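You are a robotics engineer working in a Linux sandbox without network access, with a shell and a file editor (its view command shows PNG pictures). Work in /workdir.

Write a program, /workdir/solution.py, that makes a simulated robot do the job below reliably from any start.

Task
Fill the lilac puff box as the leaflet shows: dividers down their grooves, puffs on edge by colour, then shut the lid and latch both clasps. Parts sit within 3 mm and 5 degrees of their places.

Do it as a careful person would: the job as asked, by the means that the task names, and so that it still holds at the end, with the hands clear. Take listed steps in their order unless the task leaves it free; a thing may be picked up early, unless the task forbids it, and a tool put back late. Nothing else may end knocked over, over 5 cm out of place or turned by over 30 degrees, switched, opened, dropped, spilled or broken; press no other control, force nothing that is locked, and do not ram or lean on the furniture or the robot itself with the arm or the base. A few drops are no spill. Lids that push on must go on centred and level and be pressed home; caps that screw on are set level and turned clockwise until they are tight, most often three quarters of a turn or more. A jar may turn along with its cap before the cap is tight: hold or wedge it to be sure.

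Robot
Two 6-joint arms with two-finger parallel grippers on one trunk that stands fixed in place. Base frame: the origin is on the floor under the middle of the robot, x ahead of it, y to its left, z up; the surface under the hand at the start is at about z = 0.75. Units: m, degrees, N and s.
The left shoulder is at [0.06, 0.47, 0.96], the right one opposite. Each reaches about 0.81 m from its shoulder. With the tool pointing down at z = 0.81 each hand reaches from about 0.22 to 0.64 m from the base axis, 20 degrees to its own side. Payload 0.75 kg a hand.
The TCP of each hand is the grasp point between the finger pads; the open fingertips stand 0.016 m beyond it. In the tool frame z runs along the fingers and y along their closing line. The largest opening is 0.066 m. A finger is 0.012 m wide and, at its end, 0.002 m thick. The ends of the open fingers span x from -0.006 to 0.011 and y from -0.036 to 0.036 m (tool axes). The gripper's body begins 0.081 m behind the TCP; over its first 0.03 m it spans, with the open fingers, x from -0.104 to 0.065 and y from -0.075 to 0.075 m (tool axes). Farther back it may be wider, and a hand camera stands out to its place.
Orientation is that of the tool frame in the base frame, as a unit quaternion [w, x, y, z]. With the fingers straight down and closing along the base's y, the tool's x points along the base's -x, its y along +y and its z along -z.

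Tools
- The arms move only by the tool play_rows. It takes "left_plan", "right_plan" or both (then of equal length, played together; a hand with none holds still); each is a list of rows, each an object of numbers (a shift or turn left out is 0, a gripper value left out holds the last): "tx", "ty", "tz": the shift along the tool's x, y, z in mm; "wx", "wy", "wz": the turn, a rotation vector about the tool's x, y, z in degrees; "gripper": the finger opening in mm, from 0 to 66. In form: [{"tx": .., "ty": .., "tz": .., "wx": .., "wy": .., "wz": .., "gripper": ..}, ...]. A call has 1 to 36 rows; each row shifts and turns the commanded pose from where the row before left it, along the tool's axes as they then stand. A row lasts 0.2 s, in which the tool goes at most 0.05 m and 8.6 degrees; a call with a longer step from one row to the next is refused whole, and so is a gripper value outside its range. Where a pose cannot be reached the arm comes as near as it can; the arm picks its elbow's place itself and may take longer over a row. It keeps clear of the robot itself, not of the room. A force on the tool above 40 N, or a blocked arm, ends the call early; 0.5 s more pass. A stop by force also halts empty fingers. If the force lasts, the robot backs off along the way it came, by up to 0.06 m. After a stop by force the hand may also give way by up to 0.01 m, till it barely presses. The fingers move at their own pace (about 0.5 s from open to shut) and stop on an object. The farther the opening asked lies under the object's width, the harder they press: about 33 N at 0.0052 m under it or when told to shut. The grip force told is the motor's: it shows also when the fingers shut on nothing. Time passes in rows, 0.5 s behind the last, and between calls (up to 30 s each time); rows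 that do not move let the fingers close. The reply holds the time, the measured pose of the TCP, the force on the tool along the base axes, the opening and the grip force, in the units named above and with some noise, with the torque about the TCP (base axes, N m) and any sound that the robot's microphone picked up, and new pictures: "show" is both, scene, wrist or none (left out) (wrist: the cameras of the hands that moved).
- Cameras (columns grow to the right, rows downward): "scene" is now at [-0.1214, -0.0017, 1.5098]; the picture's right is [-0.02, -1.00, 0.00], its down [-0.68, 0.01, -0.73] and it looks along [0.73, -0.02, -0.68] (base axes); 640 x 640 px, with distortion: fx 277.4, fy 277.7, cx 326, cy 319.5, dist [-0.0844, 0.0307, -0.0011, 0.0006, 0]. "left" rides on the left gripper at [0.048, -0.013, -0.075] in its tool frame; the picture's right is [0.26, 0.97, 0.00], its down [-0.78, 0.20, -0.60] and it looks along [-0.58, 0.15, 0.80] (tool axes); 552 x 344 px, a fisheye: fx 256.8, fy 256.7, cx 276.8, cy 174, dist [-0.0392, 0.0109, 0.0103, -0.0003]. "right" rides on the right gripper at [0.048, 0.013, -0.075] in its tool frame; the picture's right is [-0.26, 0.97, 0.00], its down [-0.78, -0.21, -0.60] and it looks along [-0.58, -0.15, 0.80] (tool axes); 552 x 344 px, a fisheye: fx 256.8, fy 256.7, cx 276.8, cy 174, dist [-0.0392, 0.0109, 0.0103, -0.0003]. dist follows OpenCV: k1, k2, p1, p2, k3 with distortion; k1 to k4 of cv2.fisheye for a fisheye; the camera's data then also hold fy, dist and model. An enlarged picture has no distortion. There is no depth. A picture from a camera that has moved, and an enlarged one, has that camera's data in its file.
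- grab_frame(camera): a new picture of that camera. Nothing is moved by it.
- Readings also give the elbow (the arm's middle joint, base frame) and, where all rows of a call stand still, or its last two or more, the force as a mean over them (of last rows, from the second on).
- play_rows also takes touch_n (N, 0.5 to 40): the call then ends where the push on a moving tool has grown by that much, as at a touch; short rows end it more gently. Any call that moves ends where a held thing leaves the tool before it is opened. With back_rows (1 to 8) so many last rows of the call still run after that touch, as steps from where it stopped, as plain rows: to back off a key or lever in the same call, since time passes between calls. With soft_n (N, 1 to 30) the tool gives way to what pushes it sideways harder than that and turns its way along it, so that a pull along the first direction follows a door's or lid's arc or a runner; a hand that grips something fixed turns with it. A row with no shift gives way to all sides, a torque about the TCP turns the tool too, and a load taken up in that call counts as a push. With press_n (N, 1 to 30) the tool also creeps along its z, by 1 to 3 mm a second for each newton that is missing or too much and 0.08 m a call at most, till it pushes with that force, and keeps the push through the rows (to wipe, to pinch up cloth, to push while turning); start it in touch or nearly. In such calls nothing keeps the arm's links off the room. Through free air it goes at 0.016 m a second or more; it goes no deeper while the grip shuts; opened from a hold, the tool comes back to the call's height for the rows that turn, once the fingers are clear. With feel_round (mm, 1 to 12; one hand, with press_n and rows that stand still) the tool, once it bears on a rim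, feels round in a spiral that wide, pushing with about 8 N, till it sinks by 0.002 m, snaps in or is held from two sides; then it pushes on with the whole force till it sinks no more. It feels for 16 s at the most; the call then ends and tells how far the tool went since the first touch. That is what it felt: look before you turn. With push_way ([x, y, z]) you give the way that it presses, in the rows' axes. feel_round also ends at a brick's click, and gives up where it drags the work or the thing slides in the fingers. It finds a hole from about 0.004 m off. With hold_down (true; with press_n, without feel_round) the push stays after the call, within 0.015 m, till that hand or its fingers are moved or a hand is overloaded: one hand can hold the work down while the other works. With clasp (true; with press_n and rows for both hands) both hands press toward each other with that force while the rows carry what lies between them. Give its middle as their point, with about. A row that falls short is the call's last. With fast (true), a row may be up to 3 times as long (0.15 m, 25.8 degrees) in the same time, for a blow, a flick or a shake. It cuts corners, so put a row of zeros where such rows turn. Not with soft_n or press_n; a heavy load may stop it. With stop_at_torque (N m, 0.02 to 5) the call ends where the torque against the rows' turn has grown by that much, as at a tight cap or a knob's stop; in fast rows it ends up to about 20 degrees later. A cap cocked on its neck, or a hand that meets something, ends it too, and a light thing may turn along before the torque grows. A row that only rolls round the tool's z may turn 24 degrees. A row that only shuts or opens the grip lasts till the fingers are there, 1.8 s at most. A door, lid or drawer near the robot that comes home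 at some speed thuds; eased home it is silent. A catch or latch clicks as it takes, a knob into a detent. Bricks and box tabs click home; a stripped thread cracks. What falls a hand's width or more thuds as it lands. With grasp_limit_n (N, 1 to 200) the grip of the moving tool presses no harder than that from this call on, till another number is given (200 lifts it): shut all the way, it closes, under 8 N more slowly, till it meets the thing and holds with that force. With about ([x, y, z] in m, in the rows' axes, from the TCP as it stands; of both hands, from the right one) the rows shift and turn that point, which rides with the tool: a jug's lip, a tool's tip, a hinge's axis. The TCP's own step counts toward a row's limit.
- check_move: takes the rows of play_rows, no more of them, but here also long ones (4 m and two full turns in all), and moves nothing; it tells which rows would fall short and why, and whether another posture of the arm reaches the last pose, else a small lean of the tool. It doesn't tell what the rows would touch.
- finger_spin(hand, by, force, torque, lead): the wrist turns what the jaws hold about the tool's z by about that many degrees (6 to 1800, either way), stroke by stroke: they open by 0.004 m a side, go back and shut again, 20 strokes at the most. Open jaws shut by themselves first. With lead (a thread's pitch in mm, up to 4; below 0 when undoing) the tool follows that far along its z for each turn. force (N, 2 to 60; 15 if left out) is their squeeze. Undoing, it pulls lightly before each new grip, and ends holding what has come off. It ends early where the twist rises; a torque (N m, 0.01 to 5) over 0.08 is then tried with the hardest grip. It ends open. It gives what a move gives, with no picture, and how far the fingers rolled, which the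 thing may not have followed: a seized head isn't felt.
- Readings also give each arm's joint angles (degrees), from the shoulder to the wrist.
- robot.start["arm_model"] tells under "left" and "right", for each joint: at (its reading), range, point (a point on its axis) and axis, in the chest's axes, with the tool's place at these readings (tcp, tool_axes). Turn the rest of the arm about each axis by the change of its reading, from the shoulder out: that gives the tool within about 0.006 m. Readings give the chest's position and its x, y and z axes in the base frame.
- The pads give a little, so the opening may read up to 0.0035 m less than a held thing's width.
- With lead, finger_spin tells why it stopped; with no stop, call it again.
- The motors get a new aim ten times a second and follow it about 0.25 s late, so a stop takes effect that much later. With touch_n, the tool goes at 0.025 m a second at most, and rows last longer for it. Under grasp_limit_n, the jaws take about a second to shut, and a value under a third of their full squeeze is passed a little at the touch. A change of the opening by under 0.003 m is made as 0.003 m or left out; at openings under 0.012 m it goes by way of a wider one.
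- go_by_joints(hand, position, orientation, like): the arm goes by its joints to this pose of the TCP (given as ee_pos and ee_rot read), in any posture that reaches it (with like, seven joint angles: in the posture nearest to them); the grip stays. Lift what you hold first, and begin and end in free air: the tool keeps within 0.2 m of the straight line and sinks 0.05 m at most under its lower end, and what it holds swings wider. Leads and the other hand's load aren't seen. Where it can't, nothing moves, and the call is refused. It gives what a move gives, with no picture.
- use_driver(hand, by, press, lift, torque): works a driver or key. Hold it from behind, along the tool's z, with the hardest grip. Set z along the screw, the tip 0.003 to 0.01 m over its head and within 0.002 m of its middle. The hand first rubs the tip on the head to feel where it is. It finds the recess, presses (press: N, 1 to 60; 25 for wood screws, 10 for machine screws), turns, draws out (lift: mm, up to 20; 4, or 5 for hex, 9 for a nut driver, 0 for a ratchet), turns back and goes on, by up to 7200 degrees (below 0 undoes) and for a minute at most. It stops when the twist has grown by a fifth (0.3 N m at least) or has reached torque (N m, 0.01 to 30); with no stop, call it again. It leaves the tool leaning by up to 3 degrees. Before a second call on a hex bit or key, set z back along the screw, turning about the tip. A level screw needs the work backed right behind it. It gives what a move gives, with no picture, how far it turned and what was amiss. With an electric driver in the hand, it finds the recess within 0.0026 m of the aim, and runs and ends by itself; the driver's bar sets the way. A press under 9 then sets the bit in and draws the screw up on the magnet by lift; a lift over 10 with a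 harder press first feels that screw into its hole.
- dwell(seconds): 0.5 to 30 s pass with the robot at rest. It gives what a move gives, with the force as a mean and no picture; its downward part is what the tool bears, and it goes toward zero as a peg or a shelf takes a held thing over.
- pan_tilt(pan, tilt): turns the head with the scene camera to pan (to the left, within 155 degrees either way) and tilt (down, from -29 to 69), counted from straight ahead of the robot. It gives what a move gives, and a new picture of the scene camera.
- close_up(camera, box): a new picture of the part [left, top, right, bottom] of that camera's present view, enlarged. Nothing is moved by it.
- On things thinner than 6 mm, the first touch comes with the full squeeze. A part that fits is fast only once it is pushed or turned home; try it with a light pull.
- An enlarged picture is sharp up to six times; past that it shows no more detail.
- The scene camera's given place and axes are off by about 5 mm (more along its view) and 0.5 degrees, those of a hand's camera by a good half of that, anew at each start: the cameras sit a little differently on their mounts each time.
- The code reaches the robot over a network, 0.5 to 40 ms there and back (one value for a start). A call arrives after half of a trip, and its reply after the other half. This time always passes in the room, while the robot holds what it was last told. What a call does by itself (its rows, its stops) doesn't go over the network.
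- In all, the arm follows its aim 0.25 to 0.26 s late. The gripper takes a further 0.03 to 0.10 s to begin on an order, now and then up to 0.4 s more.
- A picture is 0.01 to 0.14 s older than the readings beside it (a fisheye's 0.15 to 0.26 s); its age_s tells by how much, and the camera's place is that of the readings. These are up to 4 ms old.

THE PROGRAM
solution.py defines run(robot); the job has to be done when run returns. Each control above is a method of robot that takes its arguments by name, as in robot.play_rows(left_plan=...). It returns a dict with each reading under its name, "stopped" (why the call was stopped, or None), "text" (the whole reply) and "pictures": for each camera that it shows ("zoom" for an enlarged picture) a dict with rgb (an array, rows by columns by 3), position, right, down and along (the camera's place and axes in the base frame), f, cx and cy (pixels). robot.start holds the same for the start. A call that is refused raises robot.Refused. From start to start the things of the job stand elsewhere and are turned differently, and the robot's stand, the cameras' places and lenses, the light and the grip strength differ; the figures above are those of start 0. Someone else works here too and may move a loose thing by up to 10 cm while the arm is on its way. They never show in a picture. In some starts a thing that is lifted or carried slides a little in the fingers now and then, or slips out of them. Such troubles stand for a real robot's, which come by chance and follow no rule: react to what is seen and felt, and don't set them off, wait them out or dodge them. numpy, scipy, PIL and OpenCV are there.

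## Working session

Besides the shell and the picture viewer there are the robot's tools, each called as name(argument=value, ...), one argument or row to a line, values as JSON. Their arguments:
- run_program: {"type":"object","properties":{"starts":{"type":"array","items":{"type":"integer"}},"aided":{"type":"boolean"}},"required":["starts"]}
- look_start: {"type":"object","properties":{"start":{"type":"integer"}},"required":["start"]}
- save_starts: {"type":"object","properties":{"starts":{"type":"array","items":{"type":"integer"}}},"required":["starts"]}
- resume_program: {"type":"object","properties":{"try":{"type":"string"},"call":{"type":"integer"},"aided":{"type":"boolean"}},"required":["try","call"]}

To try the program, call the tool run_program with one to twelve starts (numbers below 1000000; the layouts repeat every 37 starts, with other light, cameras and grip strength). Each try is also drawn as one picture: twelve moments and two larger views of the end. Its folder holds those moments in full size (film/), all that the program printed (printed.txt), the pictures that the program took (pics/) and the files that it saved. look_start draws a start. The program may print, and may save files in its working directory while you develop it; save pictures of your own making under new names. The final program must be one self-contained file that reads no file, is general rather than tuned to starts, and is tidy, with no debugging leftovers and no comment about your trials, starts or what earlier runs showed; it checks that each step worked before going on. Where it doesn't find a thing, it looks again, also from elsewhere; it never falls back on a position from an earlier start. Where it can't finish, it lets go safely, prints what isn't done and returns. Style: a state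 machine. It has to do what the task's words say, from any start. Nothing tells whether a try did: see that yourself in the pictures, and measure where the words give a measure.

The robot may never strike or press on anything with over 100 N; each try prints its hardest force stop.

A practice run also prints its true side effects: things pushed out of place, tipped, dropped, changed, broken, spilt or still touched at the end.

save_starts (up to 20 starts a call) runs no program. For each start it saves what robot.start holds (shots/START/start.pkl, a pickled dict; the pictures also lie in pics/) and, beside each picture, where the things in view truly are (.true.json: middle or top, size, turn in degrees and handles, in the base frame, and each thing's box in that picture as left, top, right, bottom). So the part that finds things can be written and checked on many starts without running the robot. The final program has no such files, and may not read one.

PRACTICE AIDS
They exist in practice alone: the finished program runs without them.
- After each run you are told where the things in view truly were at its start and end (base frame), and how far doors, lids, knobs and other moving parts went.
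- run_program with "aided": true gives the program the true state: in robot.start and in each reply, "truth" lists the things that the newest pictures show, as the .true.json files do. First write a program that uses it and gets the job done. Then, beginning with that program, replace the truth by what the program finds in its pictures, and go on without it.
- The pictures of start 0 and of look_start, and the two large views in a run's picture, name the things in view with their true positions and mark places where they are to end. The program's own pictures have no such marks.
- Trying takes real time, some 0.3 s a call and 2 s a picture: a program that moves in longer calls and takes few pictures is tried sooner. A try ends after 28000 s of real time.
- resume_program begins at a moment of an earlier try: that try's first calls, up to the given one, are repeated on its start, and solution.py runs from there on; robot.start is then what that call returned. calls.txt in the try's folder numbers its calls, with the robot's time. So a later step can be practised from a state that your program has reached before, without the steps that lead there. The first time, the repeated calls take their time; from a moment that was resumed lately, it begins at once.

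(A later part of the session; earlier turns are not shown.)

```bash
cd /workdir && cat src/geo.py src/track.py
```

```text
from collections import Counter
from contextlib import suppress
from functools import cached_property
from itertools import product

import cv2
import numpy as np
from scipy.optimize import linear_sum_assignment
from scipy.spatial.transform import Rotation as Rot

# ---------------------------------------------------------------- rigid motions

def rot(axis, degrees):
    i, j = {'x': (1, 2), 'y': (2, 0), 'z': (0, 1)}[axis]
    R = np.eye(3)
    R[i, i] = R[j, j] = np.cos(np.radians(degrees))
    R[j, i] = np.sin(np.radians(degrees))
    R[i, j] = -R[j, i]
    return R


def pose(R=np.eye(3), p=(0, 0, 0)):
    T = np.eye(4)
    T[:3, :3] = R
    T[:3, 3] = p
    return T


def shift(x=0.0, y=0.0, z=0.0):
    return pose(p=(x, y, z))


def turn(axis, degrees):
    return pose(rot(axis, degrees))


def inv(T):
    return pose(T[:3, :3].T, -T[:3, :3].T @ T[:3, 3])


def apply(T, points):
    return np.asarray(points, float) @ T[:3, :3].T + T[:3, 3]


def from_vec(v):
    """Pose from three shifts (m) and a rotation vector (rad)."""
    return pose(Rot.from_rotvec(v[3:6]).as_matrix(), v[:3])


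def to_vec(T):
    return np.r_[T[:3, 3], Rot.from_matrix(T[:3, :3]).as_rotvec()]


def yaw_of(T):
    return float(np.degrees(np.arctan2(-T[0, 1], T[1, 1])))


def flat_pose(x, y, z, yaw):
    return pose(rot('z', yaw), (x, y, z))


def unit(v):
    v = np.asarray(v, float)
    return v / np.linalg.norm(v, axis=-1, keepdims=True)


def apart(A, B):
    """The level distance between two frames."""
    return float(np.linalg.norm((A - B)[:2, 3]))


def gap_to_block(points, half):
    """Signed distances of points from a block round the origin."""
    d = np.abs(points) - half
    return np.linalg.norm(np.maximum(d, 0), axis=-1) + np.minimum(d.max(-1), 0)


DOWN = pose(np.diag([-1.0, 1.0, -1.0]))

# ---------------------------------------------------------------- arm kinematics

SIDE = {'left': 1.0, 'right': -1.0}
UPPER_ARM = (0.05955, 0.3)
FOREARM = 0.3
HAND = 0.1998
JOINT_LOW = np.radians([-175, -104, 2, -175, -105, -175])
JOINT_HIGH = np.radians([175, 70, 178, 175, 126, 175])
EASY_LOW = np.radians([-171, -100, 6, -110, 18, -171])
EASY_HIGH = np.radians([171, 66, 174, 110, 122, 171])
TIP = shift(0.0038, 0, 0.0164)
HAND_OUTLINE = np.array([(x, s * y, z) for x, y in ((0.025, 0.06), (-0.03, 0.06), (0.07, 0.02), (-0.104, 0.02))
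                         for s in (-1, 1) for z in (-0.081, -0.111)])


def finger_points(opening):
    """Points on both fingers, in the tool frame."""
    return np.array([(x, s * (opening / 2 + y), TIP[2, 3] - h) for h in 0.06 * np.linspace(0, 1, 9) ** 1.5
                     for x in np.linspace(-0.0012 - 0.354 * h, 0.0088 + 0.189 * h, 4)
                     for y in (0.097 * h - 0.00013, 0.459 * h + 0.0016) for s in (-1, 1)])


def shoulder(name):
    return np.array([0.06, 0.47 * SIDE[name], 0.96])


def forward(name, q):
    c, s = np.cos(q), np.sin(q)
    rz = lambda i: np.array([[c[i], -s[i], 0], [s[i], c[i], 0], [0, 0, 1]])
    ry = lambda i: np.array([[c[i], 0, s[i]], [0, 1, 0], [-s[i], 0, c[i]]])
    upper = rz(0) @ ry(1)
    fore = upper @ ry(2)
    tool = fore @ rz(3) @ ry(4) @ rz(5)
    p = shoulder(name) + upper @ [UPPER_ARM[0], 0, UPPER_ARM[1]] + FOREARM * fore[:, 2] + HAND * tool[:, 2]
    return pose(tool, p)


def wrist_reach(name, T):
    return float(np.linalg.norm(T[:3, 3] - HAND * T[:3, 2] - shoulder(name)))


def inverse(name, T):
    """Joint angles (elbow up, wrist bent down) for a tool pose, whatever their limits."""
    w = T[:3, 3] - HAND * T[:3, 2] - shoulder(name)
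    upper, bend = np.hypot(*UPPER_ARM), np.arctan2(*UPPER_ARM)
    c = np.clip((w @ w - upper ** 2 - FOREARM ** 2) / (2 * upper * FOREARM), -1, 1)
    elbow = np.arccos(c)
    q = np.zeros(6)
    q[0] = np.arctan2(w[1], w[0])
    q[1] = np.arctan2(np.hypot(w[0], w[1]), w[2]) - np.arctan2(FOREARM * np.sin(elbow), upper + FOREARM * c) - bend
    q[2] = elbow + bend
    M = (rot('z', np.degrees(q[0])) @ rot('y', np.degrees(q[1] + q[2]))).T @ T[:3, :3]
    q[3] = np.arctan2(M[1, 2], M[0, 2])
    q[4] = np.arccos(np.clip(M[2, 2], -1, 1))
    q[5] = np.arctan2(M[2, 1], -M[2, 0])
    return q


def strain_of(name, T):
    """How far a tool pose lies beyond an arm's easy reach, or too near the robot's own body."""
    q, hand = inverse(name, T), apply(T, HAND_OUTLINE)
    trunk = np.minimum(0.16 - hand[:, 0], 0.93 - hand[:, 2])
    turret = np.minimum(0.1 - np.linalg.norm(hand[:, :2] - shoulder(name)[:2], axis=1), 1.0 - hand[:, 2])
    joints = np.maximum(EASY_LOW - q, q - EASY_HIGH)
    return max(0.0, wrist_reach(name, T) - 0.588, trunk.max(), turret.max(), 0.1 * joints.max())


def hand_at(T, tilt=0.0):
    """The tool pose with the fingertips at a frame's origin, closing along its y, the wrist leaning toward its -x."""
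    return T @ turn('y', -tilt) @ DOWN @ inv(TIP)

# ---------------------------------------------------------------- pictures

class View:
    """A picture with its camera model; T is the camera's pose as the robot reads it, box the box's pose in it."""

    def __init__(self, picture, cast=None):
        self.cast, self.likenesses, self.box = cast, {}, None
        self.rgb = picture['rgb']
        self.h, self.w = self.rgb.shape[:2]
        axes = np.column_stack([picture[k] for k in ('right', 'down', 'along')])
        u, _, vt = np.linalg.svd(axes)
        self.T = pose(u @ vt, picture['position'])
        self.f = np.array([picture['f'], picture.get('fy', picture['f'])], float)
        self.c = np.array([picture['cx'], picture['cy']], float)
        self.model = picture.get('model')
        self.dist = np.array(picture.get('dist', ()), float)

    def distort(self, xy):
        r2 = np.sum(xy * xy, -1, keepdims=True)
        k = self.dist
        if self.model == 'fisheye':
            r = np.sqrt(r2) + 1e-12
            t = np.arctan(r)
            return xy / r * t * (1 + t * t * (k[0] + t * t * (k[1] + t * t * (k[2] + t * t * k[3]))))
        if self.model and len(k):
            x, y = xy[..., :1], xy[..., 1:]
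            skew = np.concatenate([2 * k[2] * x * y + k[3] * (r2 + 2 * x * x),
                                   k[2] * (r2 + 2 * y * y) + 2 * k[3] * x * y], -1)
            return xy * (1 + r2 * (k[0] + r2 * (k[1] + r2 * k[4]))) + skew
        return xy

    def pixels(self, points):
        """Pixels of points that are given in the camera's own frame."""
        points = np.asarray(points, float)
        return self.distort(points[..., :2] / np.maximum(points[..., 2:], 1e-3)) * self.f + self.c

    def project(self, points):
        return self.pixels(apply(inv(self.T), points))

    def rays(self, uv):
        """Directions of pixels in the camera's own frame."""
        want = (np.asarray(uv, float) - self.c) / self.f
        xy = want.copy()
        if self.model:
            for _ in range(30):
                gain = 1 + np.sum(xy * xy, -1, keepdims=True) if self.model == 'fisheye' else 1
                xy = xy + (want - self.distort(xy)) * np.sqrt(gain)
        return np.concatenate([xy, np.ones_like(xy[..., :1])], -1)

    def on_plane(self, uv, z):
        d = self.rays(uv) @ self.T[:3, :3].T
        return self.T[:3, 3] + d * (z - self.T[2, 3]) / d[..., 2:]

    @cached_property
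    def smooth(self):
        return cv2.GaussianBlur(self.rgb.astype(np.float32), (0, 0), 0.7)

    @cached_property
    def white(self):
        """The colour of the pale table top."""
        rgb = self.smooth[::4, ::4].reshape(-1, 3) + 1
        top = rgb.max(1)
        pale = rgb[rgb.min(1) > 0.8 * top]
        pale = pale if len(pale) > 100 else rgb
        pale = pale[pale.max(1) >= np.percentile(pale.max(1), 60)]
        if self.cast is not None:
            return self.cast * np.median(pale[:, 1]) / self.cast[1]
        blue = pale[:, 2] / pale[:, 1]
        return np.median(pale[blue <= np.percentile(blue, 60)], 0)

    @cached_property
    def grey(self):
        """Brightness, with the table at 1."""
        return (self.smooth / self.white).max(2)

    @cached_property
    def hidden(self):
        """Where the black robot covers the picture."""
        rgb = self.smooth / self.white
        dark = (self.grey < 0.42) & (self.grey - rgb.min(2) < 0.2 * self.grey + 0.03)
        dark = cv2.morphologyEx(dark.astype(np.uint8), cv2.MORPH_OPEN, np.ones((5, 5), np.uint8))
        return cv2.dilate(dark, np.ones((5, 5), np.uint8)) > 0

    @cached_property
    def logs(self):
        return np.log(self.smooth / self.white + 0.025).astype(np.float32)

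    @cached_property
    def darkness(self):
        return -self.logs.max(2)

    @cached_property
    def hue(self):
        """Logarithms of red and of blue over green, zero on the table."""
        return self.logs[..., [0, 2]] - self.logs[..., 1:2]

    @cached_property
    def tint(self):
        return np.where(self.hidden[..., None], np.float32('nan'), self.hue)

    @cached_property
    def shade(self):
        shade = np.log(self.grey + 0.025).astype(np.float32)
        shade[self.hidden] = np.nan
        return shade

    @cached_property
    def lilac(self):
        return np.ascontiguousarray(self.tint[..., 1])

    @cached_property
    def plastic(self):
        """The lilac tint, unknown on things of a strong colour."""
        strong = (np.linalg.norm(self.hue - np.float32([0.04, 0.1]), axis=2) > 0.27).astype(np.uint8)
        strong = cv2.dilate(cv2.morphologyEx(strong, cv2.MORPH_OPEN, np.ones((3, 3), np.uint8)), np.ones((5, 5), np.uint8))
        return np.where(strong > 0, np.float32('nan'), self.lilac)

    @cached_property
    def wood(self):
        return self.tint[..., 0] - self.tint[..., 1]

# ---------------------------------------------------------------- fitting line models to pictures

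RANDOM = np.random.default_rng(0)


def sample(image, uv, border=np.nan):
    uv = np.asarray(uv, np.float32)
    flat = uv.reshape(uv.shape[0], -1, 2)
    out = cv2.remap(image, flat[..., 0], flat[..., 1], cv2.INTER_LINEAR,
                    borderMode=cv2.BORDER_CONSTANT, borderValue=(border,) * 4)
    return out.reshape(uv.shape[:-1] + image.shape[2:])


def line_points(a, b, spacing):
    """Points along a straight piece, each with the piece's direction."""
    a, b = np.asarray(a, float), np.asarray(b, float)
    n = max(1, int(round(np.linalg.norm(b - a) / spacing)))
    s = (np.arange(n)[:, None] + 0.5) / n
    return np.hstack([a + s * (b - a), np.tile(unit(b - a), (n, 1))])


def profiles(view, image, points, tangents, reach, step=0.5, along=2.0):
    """Picture values across model lines (camera frame): pixels, normals, offsets, values."""
    uv = view.pixels(points)
    t = unit(view.pixels(points + 1e-4 * tangents) - uv + 1e-9)
    n = np.column_stack([-t[:, 1], t[:, 0]])
    offsets = np.arange(-reach, reach + step / 2, step)
    grid = uv[:, None] + offsets[None, :, None] * n[:, None]
    values = np.mean([sample(image, grid + s * along * t[:, None]) for s in (-1, -0.5, 0, 0.5, 1)], 0)
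    return uv, n, offsets, values


def window_mean(values, offsets, low, high):
    """Means of each profile over [offset + low, offset + high]; low and high are per profile."""
    step = offsets[1] - offsets[0]
    bad = np.isnan(values)
    stack = np.dstack([np.cumsum(np.where(bad, 0, values), 1), np.cumsum(bad, 1)]).astype(np.float32)
    rows = np.arange(len(values))[:, None] + np.zeros(len(offsets))

    def at(d):
        return sample(stack, np.dstack([np.arange(len(offsets)) - 0.5 + d[:, None] / step, rows]))

    total = at(high) - at(low)
    return np.where(total[..., 1] < 0.01, total[..., 0] * step / (high - low)[:, None], np.nan)


def find_ridges(view, image, T, lines, width, reach, faint):
    """How well a bright line shows at each distance from the model's lines."""
    points, tangents = apply(T, lines[:, :3]), lines[:, 3:6] @ T[:3, :3].T
    w = np.clip(width * view.f[0] / np.maximum(points[:, 2], 0.02), 1.5, 30)
    side = np.maximum(w / 2, 1.5)
    uv, n, offsets, values = profiles(view, image, points, tangents, np.ceil(reach + w.max() + 3))
    middle = window_mean(values, offsets, -w / 2, w / 2)
    before = window_mean(values, offsets, -w / 2 - side, -w / 2)
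    after = window_mean(values, offsets, w / 2, w / 2 + side)
    score = np.sqrt(np.clip(middle - before, 0, None) * np.clip(middle - after, 0, None))
    return evidence(lines, uv, n, score[:, np.abs(offsets) <= reach] / faint)


def find_steps(view, image, T, lines, reach, faint):
    """How much the value rises toward the side that columns 6 to 8 name; of colours, how much they differ."""
    points, tangents = apply(T, lines[:, :3]), lines[:, 3:6] @ T[:3, :3].T
    uv, n, offsets, values = profiles(view, image, points, tangents, np.ceil(reach + 5))
    w = np.full(len(points), 2.0)
    rises = [window_mean(v, offsets, 0 * w, w) - window_mean(v, offsets, -w, 0 * w)
             for v in np.atleast_3d(values).transpose(2, 0, 1)]
    if image.ndim == 3:
        score = np.linalg.norm(rises, axis=0)
    else:
        inward = view.pixels(points + 1e-4 * lines[:, 6:9] @ T[:3, :3].T) - uv
        score = rises[0] * np.sign(np.sum(inward * n, 1))[:, None]
    return evidence(lines, uv, n, score[:, np.abs(offsets) <= reach] / faint)


def evidence(lines, uv, n, score):
    """A row for each model point in view: the point, its pixel, its normal, then scores by half pixels."""
    rows = np.column_stack([lines[:, :3], uv, n, np.clip(np.nan_to_num(score), 0, None)])
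    return rows[np.isfinite(score[:, score.shape[1] // 2])]


def best_peaks(rows):
    """A row for each model point: the point, the pixel of its best peak, the normal, a weight."""
    score = rows[:, 7:]
    offsets = (np.arange(score.shape[1]) - score.shape[1] // 2) / 2
    inner = score[:, 1:-1]
    peak = (inner >= score[:, :-2]) & (inner > score[:, 2:])
    k = np.argmax(peak * inner * (1 - 0.3 * (offsets[1:-1] / offsets[-1]) ** 2), 1) + 1
    i = np.arange(len(score))
    a, b, c = score[i, k - 1], score[i, k], score[i, k + 1]
    found = peak[i, k - 1] & (b > 1)
    place = found * (offsets[k] + 0.25 * (a - c) / np.minimum(a - 2 * b + c, -1e-9))
    return np.column_stack([rows[:, :3], rows[:, 3:5] + place[:, None] * rows[:, 5:7], rows[:, 5:7],
                            found * np.clip(b / 4, 0, 1)])


def misses(view, T, found):
    return np.sum((view.pixels(apply(T, found[:, :3])) - found[:, 3:5]) * found[:, 5:7], 1)


def slopes(function, x):
    value = function(x)
    return value, np.stack([(function(x + 1e-6 * e) - value) / 1e-6 for e in np.eye(len(x))], -1)


def draw_steps(J, sigma, spread, count):
    """Random steps, the first of them zero, that move a model's pixels by about spread."""
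    cover = np.linalg.inv(J.T @ J * (3 / len(J) / spread ** 2) + np.diag(1 / sigma ** 2))
    steps = RANDOM.normal(size=(count, len(sigma))) @ np.linalg.cholesky(cover).T
    steps[0] = 0
    return steps


class Fit:
    """Fits numbers x, known to within sigma, so that a model at place(x) meets its edges in a view."""

    def __init__(self, view, edges, place, sigma, reach, start=None):
        self.view, self.edges, self.place, self.sigma = view, edges, place, sigma
        self.x = np.zeros(len(sigma)) if start is None else start
        while reach > 4:
            self.scan(reach)
            reach = np.ceil(reach / 2.5)
        for reach in (4, 3, 2.5):
            self.refine(reach)
        self.T = place(self.x)
        self.met = (np.abs(misses(view, self.T, self.found)) < 1.0) & (self.found[:, 7] > 0)
        self.count = int(self.met.sum())
        self.share = self.count / max(len(self.found), 1)

    def scan(self, reach):
        """Draws ever closer rounds of trials that gather the most edge strength."""
        rows = self.edges(self.view, self.place(self.x), reach)
        if len(rows) < 6:
            return
        J = slopes(lambda x: misses(self.view, self.place(x), rows), self.x)[1]
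        strength = np.clip(rows[:, 7:] / 4, 0, 1).astype(np.float32)
        middle, step = strength.shape[1] // 2, np.zeros(len(self.x))
        for spread in reach * np.array([0.5, 0.5, 0.3, 0.2, 0.1, 0.05]):
            scores = cv2.GaussianBlur(strength, (0, 0), 0.5 + spread / 3, sigmaY=1e-3)
            scores[:, [0, -1]] = 0
            trials = step + draw_steps(J, self.sigma, spread, 1500)
            at = np.clip(np.rint(2 * trials @ J.T).astype(int) + middle, 0, 2 * middle)
            gathered = scores[np.arange(len(J)), at].sum(1)
            step = trials[np.argmax(gathered - 0.3 * np.sum(((self.x + trials) / self.sigma) ** 2, 1))]
        self.x = self.x + step

    def refine(self, reach):
        self.found = found = best_peaks(self.edges(self.view, self.place(self.x), reach))
        prior = 1 / (2 * self.sigma) ** 2
        for _ in range(3):
            r, J = slopes(lambda x: misses(self.view, self.place(x), found), self.x)
            w = found[:, 7] / (1 + (r / (reach / 2.5)) ** 2) ** 2
            self.cover = np.linalg.inv(J.T @ (J * w[:, None]) + np.diag(prior))
            self.x = self.x - self.cover @ (J.T @ (w * r) + prior * self.x)

    def doubt(self, function):
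        """The largest standard error of a point that depends on the fitted numbers."""
        J = slopes(function, self.x)[1]
        return float(np.sqrt(np.linalg.eigvalsh(J @ self.cover @ J.T).max()))


def search(view, thing, place, sigma, count):
    """Draws trials of numbers x for the best cover of a thing's colour patch: x and a score up to 1."""
    colouring = np.nan_to_num(thing.colouring(view) - 0.5).astype(np.float32)
    x = np.zeros(len(sigma))
    for spread in (60, 30, 15, 8, 4):
        points, signs = thing.patch(inv(place(x))[:3, 3])
        uv, J = slopes(lambda x: view.pixels(apply(place(x), points)), x)
        near = np.all(np.abs(uv - [view.w / 2, view.h / 2]) < 0.6 * view.w, 1) & (apply(place(x), points)[:, 2] > 0.03)
        if near.sum() < 10:
            return x, 0.0
        steps = draw_steps(J[near].reshape(-1, len(x)), sigma, spread, count)
        blurred = cv2.GaussianBlur(colouring, (0, 0), 1 + spread / 15)
        scores = sample(blurred, uv[near] + np.tensordot(steps, J[near], (1, 2)), 0.0) @ signs[near]
        x = x + steps[np.argmax(scores - 0.001 * np.sum(((x + steps) / sigma) ** 2, 1))]
    return x, scores.max()


def roam(view, seen, thing, guesses, sigma):
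    """Shifts and turns guessed poses onto a thing's colour patch, and keeps the best few at each height."""
    def moved(guess, x):
        return pose(p=x[:3]) @ guess @ from_vec(np.r_[0, 0, 0, x[3:]])

    levels = {}
    for guess in guesses:
        x, score = search(view, thing, lambda x: seen @ moved(guess, x), sigma, 1000)
        levels.setdefault(round(guess[2, 3] / 0.02), []).append((score, moved(guess, x)))
    return [T for trials in levels.values() for _, T in sorted(trials, key=lambda trial: -trial[0])[:6]]
```

```bash
cd /workdir && cat src/log.py src/p7.py src/r1.py sim.py lib.py; ls; ls -d [0-9]* runs/* 2>/dev/null | tail -20
```

```text
# ======== dev logging layer
import pickle,traceback
np.set_printoptions(precision=2,suppress=True,linewidth=200)
LOG=[];LAST={}
def fmt(T): v=to_vec(T);return '%s %s'%((v[:3]*1000).round(1),np.degrees(v[3:]).round(1))
_print=print
def print(*a):
    LAST['lines']=LAST.get('lines',0)+1
    if LAST['lines']==20000: raise SystemError('too many lines')
    s=' '.join(map(str,a));open('out.txt','a').write(s+'\n')
    if s.startswith(('Trouble','Giving','Not done','Done','EXC','CORRECT','ROOM')): _print(s)
log=print
_fi=Fit.__init__
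def _fit(self,*a,**k): _fi(self,*a,**k);LAST['fit']=self;LAST.get('fits',[]).append(self)
Fit.__init__=_fit
def _entry(a,v):
    if not hasattr(v,'no'):
        v.no=len(LOG);v.im=np.clip(v.rgb[:,:,::-1]*(190/v.white.max()),0,255).astype(np.uint8).copy()
        LOG.append(dict(arm=a.name,state=LAST.get('state'),jpg=cv2.imencode('.jpg',v.rgb,[1,97,cv2.IMWRITE_JPEG_SAMPLING_FACTOR,cv2.IMWRITE_JPEG_SAMPLING_FACTOR_444])[1],cast=v.cast,f=v.f,c=v.c,tool=a.tool,mount=a.mount,q=a.q,base=a.base,offset=a.offset,width=a.width,part=a.part and a.part.name,held0=a.held,poses={t.name:t.pose for t in LAST['things']},dividers=set(LAST['things'][0].dividers),lid=LAST['things'][0].lid))
    return LOG[v.no]
def _mark(v,col):
    f=LAST['fit']
    for p,k in zip(v.pixels(apply(f.T,f.found[:,:3])),f.met):
        if abs(p).max()<3000: cv2.circle(v.im,(int(p[0]*16),int(p[1]*16)),14,col if k else (0,0,255),-1,cv2.LINE_AA,4)
    cv2.imwrite('d%03d.jpg'%v.no,v.im)
_loc=Arm.locate
def _locate(a,th,v,**k):
    e=_entry(a,v);ok=_loc(a,th,v,**k);f=LAST['fit'];e.update(T=f.T,thing=th.name,pose=th.pose,tool1=a.tool,ok=ok);_mark(v,(0,160,0))
    print('  %d'%v.no,a.name[0],th.name,'ok' if ok else 'NO',k or '','s %.2f n %d'%(f.share,f.count),'moved',(f.x[6:]*[1000,1000,57]).round(1),'tip',fmt(inv(th.pose)@a.tool@TIP@DOWN));return ok
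Arm.locate=_locate
_ins=Arm.inspect
def _inspect(a,v):
    e=_entry(a,v);h=a.held;ok=_ins(a,v);f=LAST['fit'];e['held']=a.held;_mark(v,(255,100,0))
    print('  %d    held'%v.no,'ok' if ok else 'NO','s %.2f n %d'%(f.share,f.count),'by',fmt(inv(h)@a.held),'at',fmt(inv(LAST['things'][0].pose)@a.tool@a.held));return ok
Arm.inspect=_inspect
_sp=Arm.spot
def _spot(a,part,guesses,v,*r,**k):
    e=_entry(a,v);LAST['fits']=[];T=_sp(a,part,guesses,v,*r,**k);fits=LAST.pop('fits')
    if not fits: print('  %d    spot'%v.no,'no guess');cv2.imwrite('d%03d.jpg'%v.no,v.im);return T
    f=LAST['fit']=max(fits,key=lambda f:f.share*(f.count>=15));e.setdefault('spots',[]).append((part.name,guesses[0],T));_mark(v,(255,0,255))
    print('  %d    spot'%v.no,part.name,'s %.2f n %d'%(f.share,f.count),T is not None and fmt(inv(guesses[0])@T));return T
Arm.spot=_spot
def _snap(job):
    d={k:v for k,v in job.__dict__.items() if k not in('robot','arms','left','right','arm','scene','first_scene')}
    d['armstate']={a.name:{k:v for k,v in a.__dict__.items() if k not in('robot','reply','lens')} for a in job.arms};d['armname']=getattr(job,'arm',job.left).name
    return d
def _plain(o):
    if isinstance(o,np.ndarray): return ('nd',o.round(6).tolist())
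    if isinstance(o,(np.floating,np.integer,np.bool_)): return o.item()
    if isinstance(o,Counter): return ('counter',dict(o))
    if isinstance(o,dict): return {k:_plain(v) for k,v in o.items()}
    if isinstance(o,list): return [_plain(v) for v in o]
    if isinstance(o,(Box,Rack,Tray,Puff,Divider,Strayed)): return ('obj',type(o).__name__,{k:_plain(v) for k,v in o.__dict__.items() if k not in('rim','lid_rim','ribs')})
    return o
def _unplain(o):
    if isinstance(o,tuple) and o and o[0]=='nd': return np.array(o[1])
    if isinstance(o,tuple) and o and o[0]=='counter': return Counter(o[1])
    if isinstance(o,tuple) and o and o[0]=='obj':
        c=globals()[o[1]];x=c() if c in(Box,Rack,Tray) else c.__new__(c);x.__dict__.update(_unplain(o[2]));return x
    if isinstance(o,dict): return {k:_unplain(v) for k,v in o.items()}
    if isinstance(o,list): return [_unplain(v) for v in o]
    return o
class _Count:
    def __init__(s,r,n): s.r=r;s.n=n;s.Refused=r.Refused;s.start=r.start;s.clock=0
    def __getattr__(s,k):
        f=getattr(s.r,k)
        def g(**kw):
            s.n+=1;r=f(**kw);s.clock=r.get('clock',s.clock)
            if r.get('truth'): LAST['truth']=r['truth']
            if r.get('heard'): print('  heard',r['heard'])
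            if r.get('stopped'): print('  stopped',r['stopped'])
            return r
        return g
def _wrap(name):
    f=getattr(Job,name)
    def g(job):
        LAST['state']=name;r=job.robot;LAST['n']=LAST.get('n',0)+1
        if LAST['n']>700: raise SystemError('too many states')
        if name!='choose': print('STATE',name,'call',r.n,'t %.0f'%r.clock,'goal',job.goal)
        if name in('shut_lid','latch','finish'): trace(r,name)
        open('states.txt','a').write(repr((r.n,name,_plain(_snap(job))))+'\n')
        return f(job)
    setattr(Job,name,g)
for _n in 'make_room check_divider check_puffs begin survey choose finish fetch_divider seat_divider fetch_puff hand_over seat_puff drop_puff lift_misplaced shut_lid latch find_stray scan_table pick_stray lay_aside'.split():
    if hasattr(Job,_n): _wrap(_n)
_fot=find_on_table
def find_on_table(v,t,o):
    T=_fot(v,t,o);cv2.imwrite('s%03d.jpg'%len(LOG),np.clip(v.rgb[:,:,::-1]*(190/v.white.max()),0,255).astype(np.uint8));print('  survey',t.name,T is not None and fmt(T));return T
def _score(robot):
    t=robot.grab_frame(camera='scene')['truth'];t=t['things'] if isinstance(t,dict) else t
    d=np.array([x['centre'] for x in t if x['name']=='divider']);b=[x for x in t if 'box' in x['name']][0]
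    B=flat_pose(*b['centre'][:2],0.781,b['yaw']+90)@shift(0.0021)
    if len(d)==5 and abs(apply(inv(B),d)[:,0]).max()<0.003:
        e=apply(inv(B),d);e=e[np.argsort(-e[:,1])];print('TRUE mean of dividers',e.mean(0)*1000);B=B@flat_pose(e[:,0].mean()/3,e[:,1].mean()/2,0,-np.degrees(np.polyfit(e[:,1],e[:,0],1)[0]))
    o=[]
    for x in t:
        p=apply(inv(B),x['centre'])
        if x['name']=='divider': k=np.argmin(abs(p[1]-np.array(GROOVES)));e=p-[0,GROOVES[k],0];n='D%d'%k
        elif 'cushion' in x['name']: k=min((i for i in range(12) if PLACES[i][0] in x['name']),key=lambda i:abs(p[1]-PLACES[i][1]));e=p-[0,PLACES[k][1],0];n='P%d'%k
        else: continue
        o.append((np.linalg.norm(e)*1000,n,e*1000,(x['yaw']-yaw_of(B)+45)%90-45,x['tilt']))
    for r in sorted(o,key=lambda r:(r[1][0],int(r[1][1:]))): print('TRUE',r[1],r[2].round(1),'%.0f'%r[3],r[4])
    print('Done score: n %d worst'%len(o),' '.join('%s %.1f'%(r[1],r[0]) for r in sorted(o,key=lambda r:-r[0])[:3]),'yaw %.0f'%max(abs(r[3]) for r in o))
def trace(robot,tag=''):
    if 'truth' not in LAST and 'truth' not in robot.start: return
    t=robot.grab_frame(camera='scene')['truth'];t=t['things'] if isinstance(t,dict) else t
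    d=np.array([x['centre'] for x in t if x['name']=='divider']);b=[x for x in t if 'box' in x['name']]
    if not b: return print('TRACE',tag,'box hidden')
    b=b[0];B=flat_pose(*b['centre'][:2],0.781,b['yaw']+90)@shift(0.0021)
    P=np.array([x['centre'] for x in t if 'cushion' in x['name']]);o=''
    e=apply(inv(B),d) if len(d) else []
    if len(e)>2 and abs(e[:,0]).max()<0.005:
        B=B@flat_pose(0,0,0,-np.degrees(np.polyfit(e[:,1],e[:,0],1)[0]));P=apply(inv(B),P);P=P[np.argsort(-P[:,1])]
        o='div %.1f puffs %s mean %.1f'%(1000*e[:,0].mean(),' '.join('%.0f'%x for x in 1000*P[:,0]),1000*P[:,0].mean())
    print('TRACE',tag,'box',(np.array(b['centre'])*1000).round(),'%.1f'%yaw_of(B),'tilt',b['tilt'],o)
def tips(arm,tag=''):
    T=inv(LAST['things'][0].pose)@arm.tool;w=arm.width/2
    t=apply(T,[(0.0038,w,0.0164),(0.0038,-w,0.0164)]);t=t[np.argsort(t[:,0])]
    print('   ',tag,'near',(t[0]*1000).round(1),'far',(t[1]*1000).round(1),'al %.1f'%np.degrees(np.arctan2(t[1,2]-t[0,2],t[1,0]-t[0,0])),'w %.1f'%(arm.width*1000),arm.reply[arm.name+'_gripper_force'],'F',(LAST['things'][0].pose[:3,:3].T@arm.force).round(1))
_send=Arm.send
def _sendlog(a,rows,**k):
    try: _send(a,rows,**k)
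    finally:
        if LAST.get('state')=='latch' and (a.tool@TIP)[2,3]<TABLE+0.09: tips(a,str(rows[0].get('gripper','P' if 'press_n' in k else ''))[:4])
        if LAST.get('state')=='latch' and (a.tool@TIP)[2,3]<TABLE+0.075:
            open('press.txt','a').write(repr((a.name,rows,{x:(list(map(float,y)) if x=='push_way' else y) for x,y in k.items()},a.q.tolist(),a.force.tolist(),a.reply[a.name+'_ft_torque']))+'\n')
            if globals().get('TRACE'): trace(a.robot)
Arm.send=_sendlog
def run(robot):
    R=globals().get('RESUME');robot=_Count(robot,R[0] if R else 0)
    if R: robot.start=dict(robot.dwell(seconds=0.5),pictures={n:robot.grab_frame(camera=n)['pictures'][n] for n in SIDE})
    job=Job(robot)
    if R:
        d=_unplain(R[2])
        for a in job.arms:
            q,w=a.q,a.width;a.__dict__.update(d['armstate'][a.name]);a.q,a.width=q,w
            if a.cast is not None: a.cast=np.float32(a.cast)
        job.arm=getattr(job,d.pop('armname'));d.pop('armstate');job.__dict__.update(d);job.begin=getattr(job,R[1])
    LAST['things']=(job.box,job.rack,job.tray)
    try:
        if 'probe' in globals(): probe(job)
        else: job.run()
    except Exception: print('EXC',traceback.format_exc())
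    finally:
        if 'truth' in robot.start or 'truth' in LAST: _score(robot)
        print('END t %.0f'%robot.clock,'box',job.box.pose is not None and fmt(job.box.pose));pickle.dump(LOG,open('log.pkl','wb'))

def truth_now(job):
    t=job.robot.grab_frame(camera='scene')['truth'];return t['things'] if isinstance(t,dict) else t
def probe(job):
    rng=np.random.default_rng(int(abs(job.robot.start['right_ee_pos'][0])*1e4)+int(abs(job.robot.start['left_ee_pos'][1])*1e4))
    def until(stop):
        state=job.choose if job.box.pose is not None else job.begin
        while True:
            try:
                nxt=state()
            except (Trouble,job.robot.Refused) as e:
                print('Trouble',e);job.strays=[];nxt=job.choose
                if isinstance(e,Dropped): return
            if stop(nxt): return
            state=nxt
    until(lambda s:len(job.box.dividers)==5 and s==job.choose)
    job.attempts['room']=1;job.placer=lambda k:job.right
    arm=job.right;box=job.box;D=[]
    ks=[k for k in range(12) if min(effort(arm,t,job.place(k)) for t in TILTS)<12]
    print('reachable',ks)
    def shots(tag,colour,P):
        arm.grip(0.066);arm.rise(CRUISE);arm.wait(2)
        tr=truth_now(job);c=[x for x in tr if 'cushion' in x['name'] and colour in x['name']]
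        print('DROP',tag,colour,'from',fmt(inv(box.pose)@P),[((apply(inv(box.pose),x['centre'])*1000).round(),round(x['yaw']-yaw_of(box.pose)),x['tilt']) for x in c])
        for h,near in((0.2,0),(0.115,1)):
            at=P[:3,3]
            if near and c: at=min((np.array(x['centre']) for x in c),key=lambda p:np.linalg.norm(p[:2]-P[:2,3]))
            F=raised(pose(box.pose[:3,:3],at),h);inward=unit((shoulder(arm.name)-F[:3,3])*[1,1,0])
            try: arm.travel(min([hand_at(pose(p=d*inward)@F,t) for d in np.arange(0,0.2,0.01) for t in(10,0)],key=lambda T:arm.strain(T)))
            except Trouble as e: print('Trouble',e);continue
            v=arm.picture(1.0,-0.4);t2=LAST['truth'];t2=t2['things'] if isinstance(t2,dict) else t2
            th=min((box,job.tray),key=lambda t:np.linalg.norm(t.pose[:3,3]-at));arm.head_for(th);arm.locate(th,v)
            LOG[v.no].update(stray=colour,tag=tag,near=near,origin=P,truth=tr,truth2=t2,known=dict(box.puffs),full=set(job.tray.full),colours=job.tray.colours)
            pickle.dump(LOG,open('log.pkl','wb'))
    real={}
    for k in range(12):
        box.puffs={j:np.eye(4) for j in range(k)};job.strays=[]
        try:
            job.fetch_puff()
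            colour=arm.part.colour
            if k in ks and k%2==0 and rng.random()<0.7:
                job.seat_puff();job.drop_puff();continue
            if k in ks:
                tag='own';off=shift(*(rng.normal(size=2)*[0.008,0.006]),rng.uniform(0.03,0.09))@turn('z',rng.normal()*5)
                job.approach(box,lambda:job.place(k)@off@shift(z=0.09-off[2,3])@inv(arm.held));arm.glide(job.place(k)@off@inv(arm.held))
            else:
                arm.rise(CRUISE);tag=['table','lid','tray','top'][k%4]
                F={'table':flat_pose(0.3,-0.06+rng.normal()*0.03,0.98,35),'lid':box.pose@shift(0.08,-0.06,0.11)@turn('z',rng.normal()*10),'tray':job.tray.pose@shift(*(rng.normal(size=2)*0.04),0.11),'top':box.pose@shift(0,rng.uniform(-0.12,0),0.11)@turn('z',rng.uniform(30,60))}[tag]
                arm.travel(min([pinch(F,t) for t in TILTS],key=lambda T:arm.strain(T)))
            P=arm.tool@arm.held;arm.release(0.03);shots(tag,colour,P)
        except (Trouble,job.robot.Refused) as e:
            print('Trouble',e)
            if arm.part: arm.release(0.03)
    job.park(arm,far=True);job.park(job.left,far=True)
    v=View(job.robot.pan_tilt(pan=0,tilt=52)['pictures']['scene'])
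TRACE=True
RESUME=(600, 'shut_lid', {'box': ('obj', 'Box', {'pose': ('nd', [[0.999139, -0.0415, 0.0, 0.413338], [0.0415, 0.999139, 0.0, -0.026932], [0.0, 0.0, 1.0, 0.75], [0.0, 0.0, 0.0, 1.0]]), 'home': ('nd', [[0.999952, -0.009787, 0.0, 0.416918], [0.009787, 0.999952, 0.0, -0.038824], [0.0, 0.0, 1.0, 0.75], [0.0, 0.0, 0.0, 1.0]]), 'lid': 180.0, 'dividers': {0, 1, 2, 3, 4}, 'puffs': {1: ('nd', [[0.999935, 0.011415, 5.3e-05, -0.000977], [-0.011415, 0.999891, 0.009313, -0.000593], [5.3e-05, -0.009313, 0.999957, -0.000603], [0.0, 0.0, 0.0, 1.0]]), 0: ('nd', [[1.0, -0.000838, -0.0, -0.001577], [0.000838, 1.0, 0.00024, -0.00022], [-0.0, -0.00024, 1.0, -0.000557], [0.0, 0.0, 0.0, 1.0]]), 2: ('nd', [[0.999995, 0.003193, 1.2e-05, -0.001202], [-0.003193, 0.999966, 0.007647, -0.000625], [1.2e-05, -0.007647, 0.999971, 0.000414], [0.0, 0.0, 0.0, 1.0]]), 3: ('nd', [[0.999998, -0.002006, -8e-06, -0.000812], [0.002006, 0.999964, 0.00827, -0.000755], [-8e-06, -0.00827, 0.999966, 4.2e-05], [0.0, 0.0, 0.0, 1.0]]), 5: ('nd', [[0.999938, 0.011163, 0.000145, 0.000333], [-0.011163, 0.999601, 0.025949, -0.001957], [0.000145, -0.025949, 0.999663, 0.000576], [0.0, 0.0, 0.0, 1.0]]), 4: ('nd', [[0.999995, 0.003282, 2.6e-05, 0.000701], [-0.003282, 0.99987, 0.015779, -0.000807], [2.6e-05, -0.015779, 0.999876, 0.000314], [0.0, 0.0, 0.0, 1.0]]), 6: ('nd', [[0.999998, -0.002095, 1e-05, 0.00118], [0.002095, 0.999953, -0.009485, -9.8e-05], [1e-05, 0.009485, 0.999955, 0.000294], [0.0, 0.0, 0.0, 1.0]]), 7: ('nd', [[1.0, 0.00027, -0.0, 0.000124], [-0.00027, 0.999993, -0.003632, 0.000106], [-0.0, 0.003632, 0.999993, 0.00012], [0.0, 0.0, 0.0, 1.0]]), 8: ('nd', [[0.999986, 0.005293, 8e-06, -0.00076], [-0.005293, 0.999982, 0.00285, -1.7e-05], [8e-06, -0.00285, 0.999996, 0.000186], [0.0, 0.0, 0.0, 1.0]]), 9: ('nd',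 [[0.999982, -0.005919, -2.8e-05, 0.00049], [0.005919, 0.999939, 0.009357, 0.001226], [-2.8e-05, -0.009357, 0.999956, -0.000108], [0.0, 0.0, 0.0, 1.0]]), 10: ('nd', [[0.999925, -0.012264, 3.5e-05, -0.000419], [0.012264, 0.999908, -0.005761, -0.001284], [3.5e-05, 0.005761, 0.999983, -0.0002], [0.0, 0.0, 0.0, 1.0]]), 11: ('nd', [[1.0, 0.000541, -1e-06, -0.000119], [-0.000541, 0.999994, -0.003312, -0.000621], [-1e-06, 0.003312, 0.999995, -0.00026], [0.0, 0.0, 0.0, 1.0]])}, 'latched': set()}), 'rack': ('obj', 'Rack', {'pose': ('nd', [[0.801374, 0.598164, 0.0, 0.398494], [-0.598164, 0.801374, 0.0, 0.273673], [0.0, 0.0, 1.0, 0.75], [0.0, 0.0, 0.0, 1.0]]), 'full': set(), 'home': ('nd', [[0.79422, 0.607631, 0.0, 0.402492], [-0.607631, 0.79422, 0.0, 0.270059], [0.0, 0.0, 1.0, 0.75], [0.0, 0.0, 0.0, 1.0]])}), 'tray': ('obj', 'Tray', {'pose': ('nd', [[0.998587, -0.05314, 0.0, 0.354242], [0.05314, 0.998587, 0.0, -0.316101], [0.0, 0.0, 1.0, 0.75], [0.0, 0.0, 0.0, 1.0]]), 'full': set(), 'home': ('nd', [[0.999266, -0.038297, 0.0, 0.348421], [0.038297, 0.999266, 0.0, -0.325443], [0.0, 0.0, 1.0, 0.75], [0.0, 0.0, 0.0, 1.0]]), 'colours': ['pink', 'green', 'purple', 'blue', 'brown', 'yellow', 'green', 'pink', 'blue', 'purple', 'yellow', 'brown']}), 'goal': 11, 'strays': [], 'attempts': ('counter', {'setting in divider 1': 3, 'setting in divider 4': 1, 'setting in divider 3': 1, 'setting in divider 2': 1, 'setting in divider 0': 1, 'room': 1, ('puff', 2): 1, ('puff', 4): 2}), 'armstate': {'left': {'name': 'left', 'mount': ('nd', [[0.256243, -0.776417, -0.575774, 0.047091], [0.966612, 0.20553, 0.153031, -0.013557], [-0.000477, -0.595764, 0.80316, -0.073338], [0.0, 0.0, 0.0, 1.0]]), 'offset': ('nd', [-0.000173, -0.000192, -0.000669, 0.001827, -0.018889, 0.017153]), 'offsets': {'box': ('nd', [-0.000173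, -0.000192, -0.000669, 0.001827, -0.018889, 0.017153]), 'rack': ('nd', [-0.0011, -0.00422, -0.00294, 0.007249, -0.012499, 0.018934])}, 'clicks': 0, 'cast': ('nd', [124.10113525390625, 125.94525146484375, 124.72643280029297]), 'part': None, 'held': ('nd', [[-0.997864, 0.005209, -0.065119, 0.005729], [0.008401, 0.998771, -0.048845, 0.001235], [0.064785, -0.049288, -0.996681, 0.035288], [0.0, 0.0, 0.0, 1.0]]), 'width': 0.0173, 'force': ('nd', [5.18, -2.59, 1.51]), 'q': ('nd', [-0.285616, -0.332983, 2.11589, -0.001317, 1.37804, -0.305398]), 'command': ('nd', [-0.280727, -0.349428, 2.115134, -0.00338, 1.378614, -0.299929]), 'unsure': ('nd', [6e-06, 6e-06, 6e-06, 6e-06, 6e-06, 6e-06])}, 'right': {'name': 'right', 'mount': ('nd', [[-0.254591, -0.777303, -0.575312, 0.046887], [0.967045, -0.203011, -0.153656, 0.011663], [0.002643, -0.595472, 0.803372, -0.073134], [0.0, 0.0, 0.0, 1.0]]), 'offset': ('nd', [-0.005736, 0.000824, 0.000801, 0.05479, -0.048519, 0.050275]), 'offsets': {'box': ('nd', [-0.005736, 0.000824, 0.000801, 0.05479, -0.048519, 0.050275]), 'tray': ('nd', [-0.003901, -0.001386, 0.000509, 0.051084, -0.032855, 0.052109])}, 'clicks': 0, 'cast': ('nd', [116.68092346191406, 116.28388977050781, 113.28781127929688]), 'part': None, 'held': ('nd', [[-0.990003, 0.004672, -0.140968, 0.005022], [0.000657, 0.999593, 0.028516, -0.000432], [0.141043, 0.028139, -0.989603, 0.034722], [0.0, 0.0, 0.0, 1.0]]), 'width': 0.0176, 'force': ('nd', [0.68, 0.94, -4.73]), 'q': ('nd', [0.771818, 0.489084, 1.573519, -0.14442, 1.005921, 0.725292]), 'command': ('nd', [0.772412, 0.457447, 1.560187, -0.14542, 1.005054, 0.722367]), 'unsure': ('nd', [3e-06, 2e-06, 2e-06, 2e-06, 2e-06, 2e-06])}}, 'armname': 'right'})
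"""offline kinematic harness: python sim.py [noise_mm] [layouts...]"""
import sys,json,numpy as np
for f in('geo','track','things','arm','job'):exec(open(f'/workdir/src/{f}.py').read())
np.set_printoptions(precision=1,suppress=True)
def fmt(T): v=to_vec(T);return '%s %s'%((v[:3]*1000).round(1),np.degrees(v[3:]).round(1))
def truth(i):
    t=json.load(open(f'/workdir/shots/{i}/pics/000_scene.true.json'))['things']
    b=[x for x in t if 'box' in x['name']][0];dv=[x for x in t if x['name']=='divider'];pf=[x for x in t if 'cushion' in x['name']]
    return (flat_pose(*b['centre'][:2],0.75,b['yaw']+90)@shift(0.0021),flat_pose(*np.mean([x['centre'] for x in dv],0)[:2],0.75,dv[0]['yaw']+90),flat_pose(*np.mean([x['centre'] for x in pf],0)[:2],0.75,pf[0]['yaw']))
S={};OUT=[]
def log(*a):
    if a[0] in('LID','LATCH','ROOM'): OUT.append(' '.join('%.0f'%x if isinstance(x,float) else str(x) for x in a))
def parts(name,T):
    q,hand=inverse(name,T),apply(T,HAND_OUTLINE)
    j=np.maximum(EASY_LOW-q,q-EASY_HIGH)
    return {'reach':(wrist_reach(name,T)-0.588)*1000,'trunk':1000*np.minimum(0.16-hand[:,0],0.93-hand[:,2]).max(),'base':1000*np.minimum(0.1-np.linalg.norm(hand[:,:2]-shoulder(name)[:2],axis=1),1.0-hand[:,2]).max(),'q%d'%j.argmax():np.degrees(j.max()),'low':1000*(0.76-hand[:,2].min())}
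class A(Arm):
    def __init__(s,robot,name):
        s.name=name;s.base=np.eye(4);s.mount=nominal_mount(name);s.offset=np.zeros(6);s.offsets={};s.part=s.held=None;s.width=0.066;s.clicks=0;s.force=0;s.reply={name+'_gripper_force':0}
        s.q=s.command=inverse(name,shift(0.35,0.3*SIDE[name],1.03)@DOWN)
    def play(s,path,step,spin):
        for a,b in zip(path,path[1:]):
            n=int(abs(b-a).max()/0.06)+1
            for t in np.arange(1,n+1)/n:
                T=forward(s.name,a+(b-a)*t)
                for k,v in parts(s.name,T).items():
                    if v>(8 if k=='reach' else 3): key=(S['state'],s.name[0],k);S['bad'][key]=max(S['bad'].get(key,0),v)
                z=(T@TIP)[2,3]-TABLE;z0=min((forward(s.name,q)@TIP)[2,3] for q in(a,b))-TABLE
                if z<z0-0.008 and z<0.115: key=(S['state'],s.name[0],'dip');S['bad'][key]=max(S['bad'].get(key,0),1000*(z0-z))
        s.q=path[-1]
    def send(s,rows,**k): s.clicks=1
    def ease(s,*r,**k): pass
    def wait(s,t): pass
    def lose_track(s): pass
    def grip(s,w,**k): s.width=w
    def take(s,part,place):
        s.grip=lambda *a,**k:None;s.width=part.thinnest+0.001;r=Arm.take(s,part,place);del s.grip;return r
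    def release(s,w):
        t=-np.degrees(np.arctan2(*(inv(S['job'].box.pose)@s.tool@DOWN)[[0,2],2]));OUT.append('%s%d%s%.0f'%(s.part.name[0].upper() if s.part.name=='divider' else 'p',S['job'].goal,s.name[0],t)) if S['state']!='hand_over' else 0;s.part=None
    def picture(s,*a): return None
    def locate(s,th,v,wide=False): s.offsets[th.name]=s.offset;return True
    def inspect(s,v): return True
    def spot(s,p,g,*a): return g[0]
    def calibrate(s,v): return True
Arm0=Arm
Box.divider_offset=lambda *a:0.001;Box.clasp_front=lambda *a:0.062;Puff.ribbon=lambda *a:None
def sc(t,*a): t.colours=[PLACES[k][0] for k in S['rng'].permutation(12)]
Tray.sort_colours=sc
def one(i,noise,seed=0):
    S.update(bad={},rng=np.random.default_rng(i+100*seed));OUT.clear()
    class R: Refused=KeyError
    job=Job.__new__(Job);job.robot=R;job.arms=job.left,job.right=A(0,'left'),A(0,'right');job.box,job.rack,job.tray=Box(),Rack(),Tray();job.arm=job.left;job.goal=None;job.strays=[];job.attempts=Counter();S['job']=job
    for t,T in zip((job.box,job.rack,job.tray),truth(i)): t.pose=t.home=T@planar(S['rng'].normal(size=3)*[noise,noise,noise*2])
    S['state']='survey'
    for a in job.arms: job.park(a,far=True)
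    st=job.choose
    while st:
        S['state']=st.__name__
        try: st=st()
        except Trouble as e: OUT.append('TROUBLE %s %s'%(S['state'],e));break
    _p(i,*OUT);
    if S['bad']: _p('      !!',' '.join('%s/%s/%s %.0f'%(*k,v) for k,v in S['bad'].items()))
_p=print
def print(*a):
    if not str(a[0]).startswith('Done'): _p(*a)
if __name__=='__main__':
    for i in map(int,sys.argv[2:] or range(37)): one(i,float(sys.argv[1])/1000)
from dev import *
for f in('geo','track','things','arm','job'):exec(open(f'/workdir/src/{f}.py').read())
from mont import mont
np.set_printoptions(precision=2)
def logview(e,cast=None):
    rgb=e['rgb'] if 'rgb' in e else cv2.imdecode(e['jpg'],1)
    return View(dict(rgb=rgb,right=[1,0,0],down=[0,1,0],along=[0,0,1],position=[0,0,0],f=e['f'][0],cx=e['c'][0],cy=e['c'][1]),e.get('cast',cast))
def fmt(T): v=to_vec(T);return '%s %s'%((v[:3]*1000).round(1),np.degrees(v[3:]).round(1))
def fake(e):
    a=Arm.__new__(Arm);a.name=e['arm'];a.q=e['q'];a.base=e.get('base',np.eye(4));a.offset=e['offset'];a.mount=e['mount'];a.cast=e.get('cast');a.width=e['width'];a.offsets={'box':0,'rack':0,'tray':0};a.held=e.get('held0');a.part=None;return a
def log(r): return pickle.load(open(glob.glob(f'/workdir/runs/{r.rstrip("/") if r.endswith("/") else r+"*"}/log.pkl')[0],'rb'))
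def zoom(v,P,r=40,s=5,lines=(),gain=None):
    u=v.pixels(P);x0,y0=int(u[0])-r,int(u[1])-r
    im=np.clip(v.rgb[:,:,::-1]*(gain or 200/v.white.max()),0,255).astype(np.uint8)
    M=np.float32([[s,0,-x0*s+(s-1)/2],[0,s,-y0*s+(s-1)/2]]);o=cv2.warpAffine(im,M,(2*r*s,2*r*s),flags=cv2.INTER_CUBIC)
    for L,c in lines:
        for p in v.pixels(L):
            q=M@[*p,1]
            if abs(q).max()<3000: cv2.circle(o,(int(q[0]*16),int(q[1]*16)),18,c,-1,cv2.LINE_AA,4)
    return o
def scatter(x,y,cols,title='',size=(520,400)):
    im=np.full((size[1],size[0],3),255,np.uint8);x0,x1,y0,y1=x.min(),x.max(),y.min(),y.max()
    X=lambda v:int(40+(v-x0)/(x1-x0)*(size[0]-50));Y=lambda v:int(size[1]-20-(v-y0)/(y1-y0)*(size[1]-40))
    for lo,hi,ax in((x0,x1,0),(y0,y1,1)):
        st=min(s for s in(.001,.002,.005,.01,.02,.05,.1,.2,.5,1,2,5,10,20,50) if (hi-lo)/s<9)
        for v in np.arange(np.ceil(lo/st)*st,hi,st):
            cv2.line(im,*(((X(v),0),(X(v),size[1]-15)) if ax==0 else((35,Y(v)),(size[0],Y(v)))),(220,220,220));cv2.putText(im,'%g'%round(v,3),(X(v)-12,size[1]-3) if ax==0 else(0,Y(v)),0,0.38,(0,0,0))
    for a,b,c in zip(x,y,cols): cv2.circle(im,(X(a),Y(b)),2,c,-1)
    cv2.putText(im,title,(50,12),0,0.5,(0,0,0));return im
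__pycache__
build.sh
dev.py
fitbox.py
fitfinger.py
fitfinger2.py
fitfinger3.py
fitpuff.py
fitwood.py
lib.py
mont.py
old
pics
reach.py
runs
shots
sim.py
solution.py
src
start0
stats.py
stats2.py
t1.py
t10.py
t11.py
t12.py
t13.py
t14.py
t15.py
t16.py
t17.py
t18.py
t19.py
t2.py
t20.py
t21.py
t22.py
t23.py
t24.py
t25.py
t26.py
t27.py
t28.py
t29.py
t3.py
t30.py
t31.py
t32.py
t33.py
t34.py
t35.py
t36.py
t37.py
t38.py
t39.py
t4.py
t40.py
t41.py
t42.py
t43.py
t5.py
t6.py
t7.py
t8.py
t9.py
v
runs/031_start35
runs/032_start35
runs/033_start35
runs/034_start35
runs/035_start10
runs/035_start14
runs/035_start18
runs/035_start2
runs/035_start27
runs/035_start28
runs/035_start30
runs/035_start7
runs/035_start8
runs/035_start9
runs/036_start12
runs/036_start17
runs/036_start20
runs/036_start26
runs/036_start3
runs/036_start9
```

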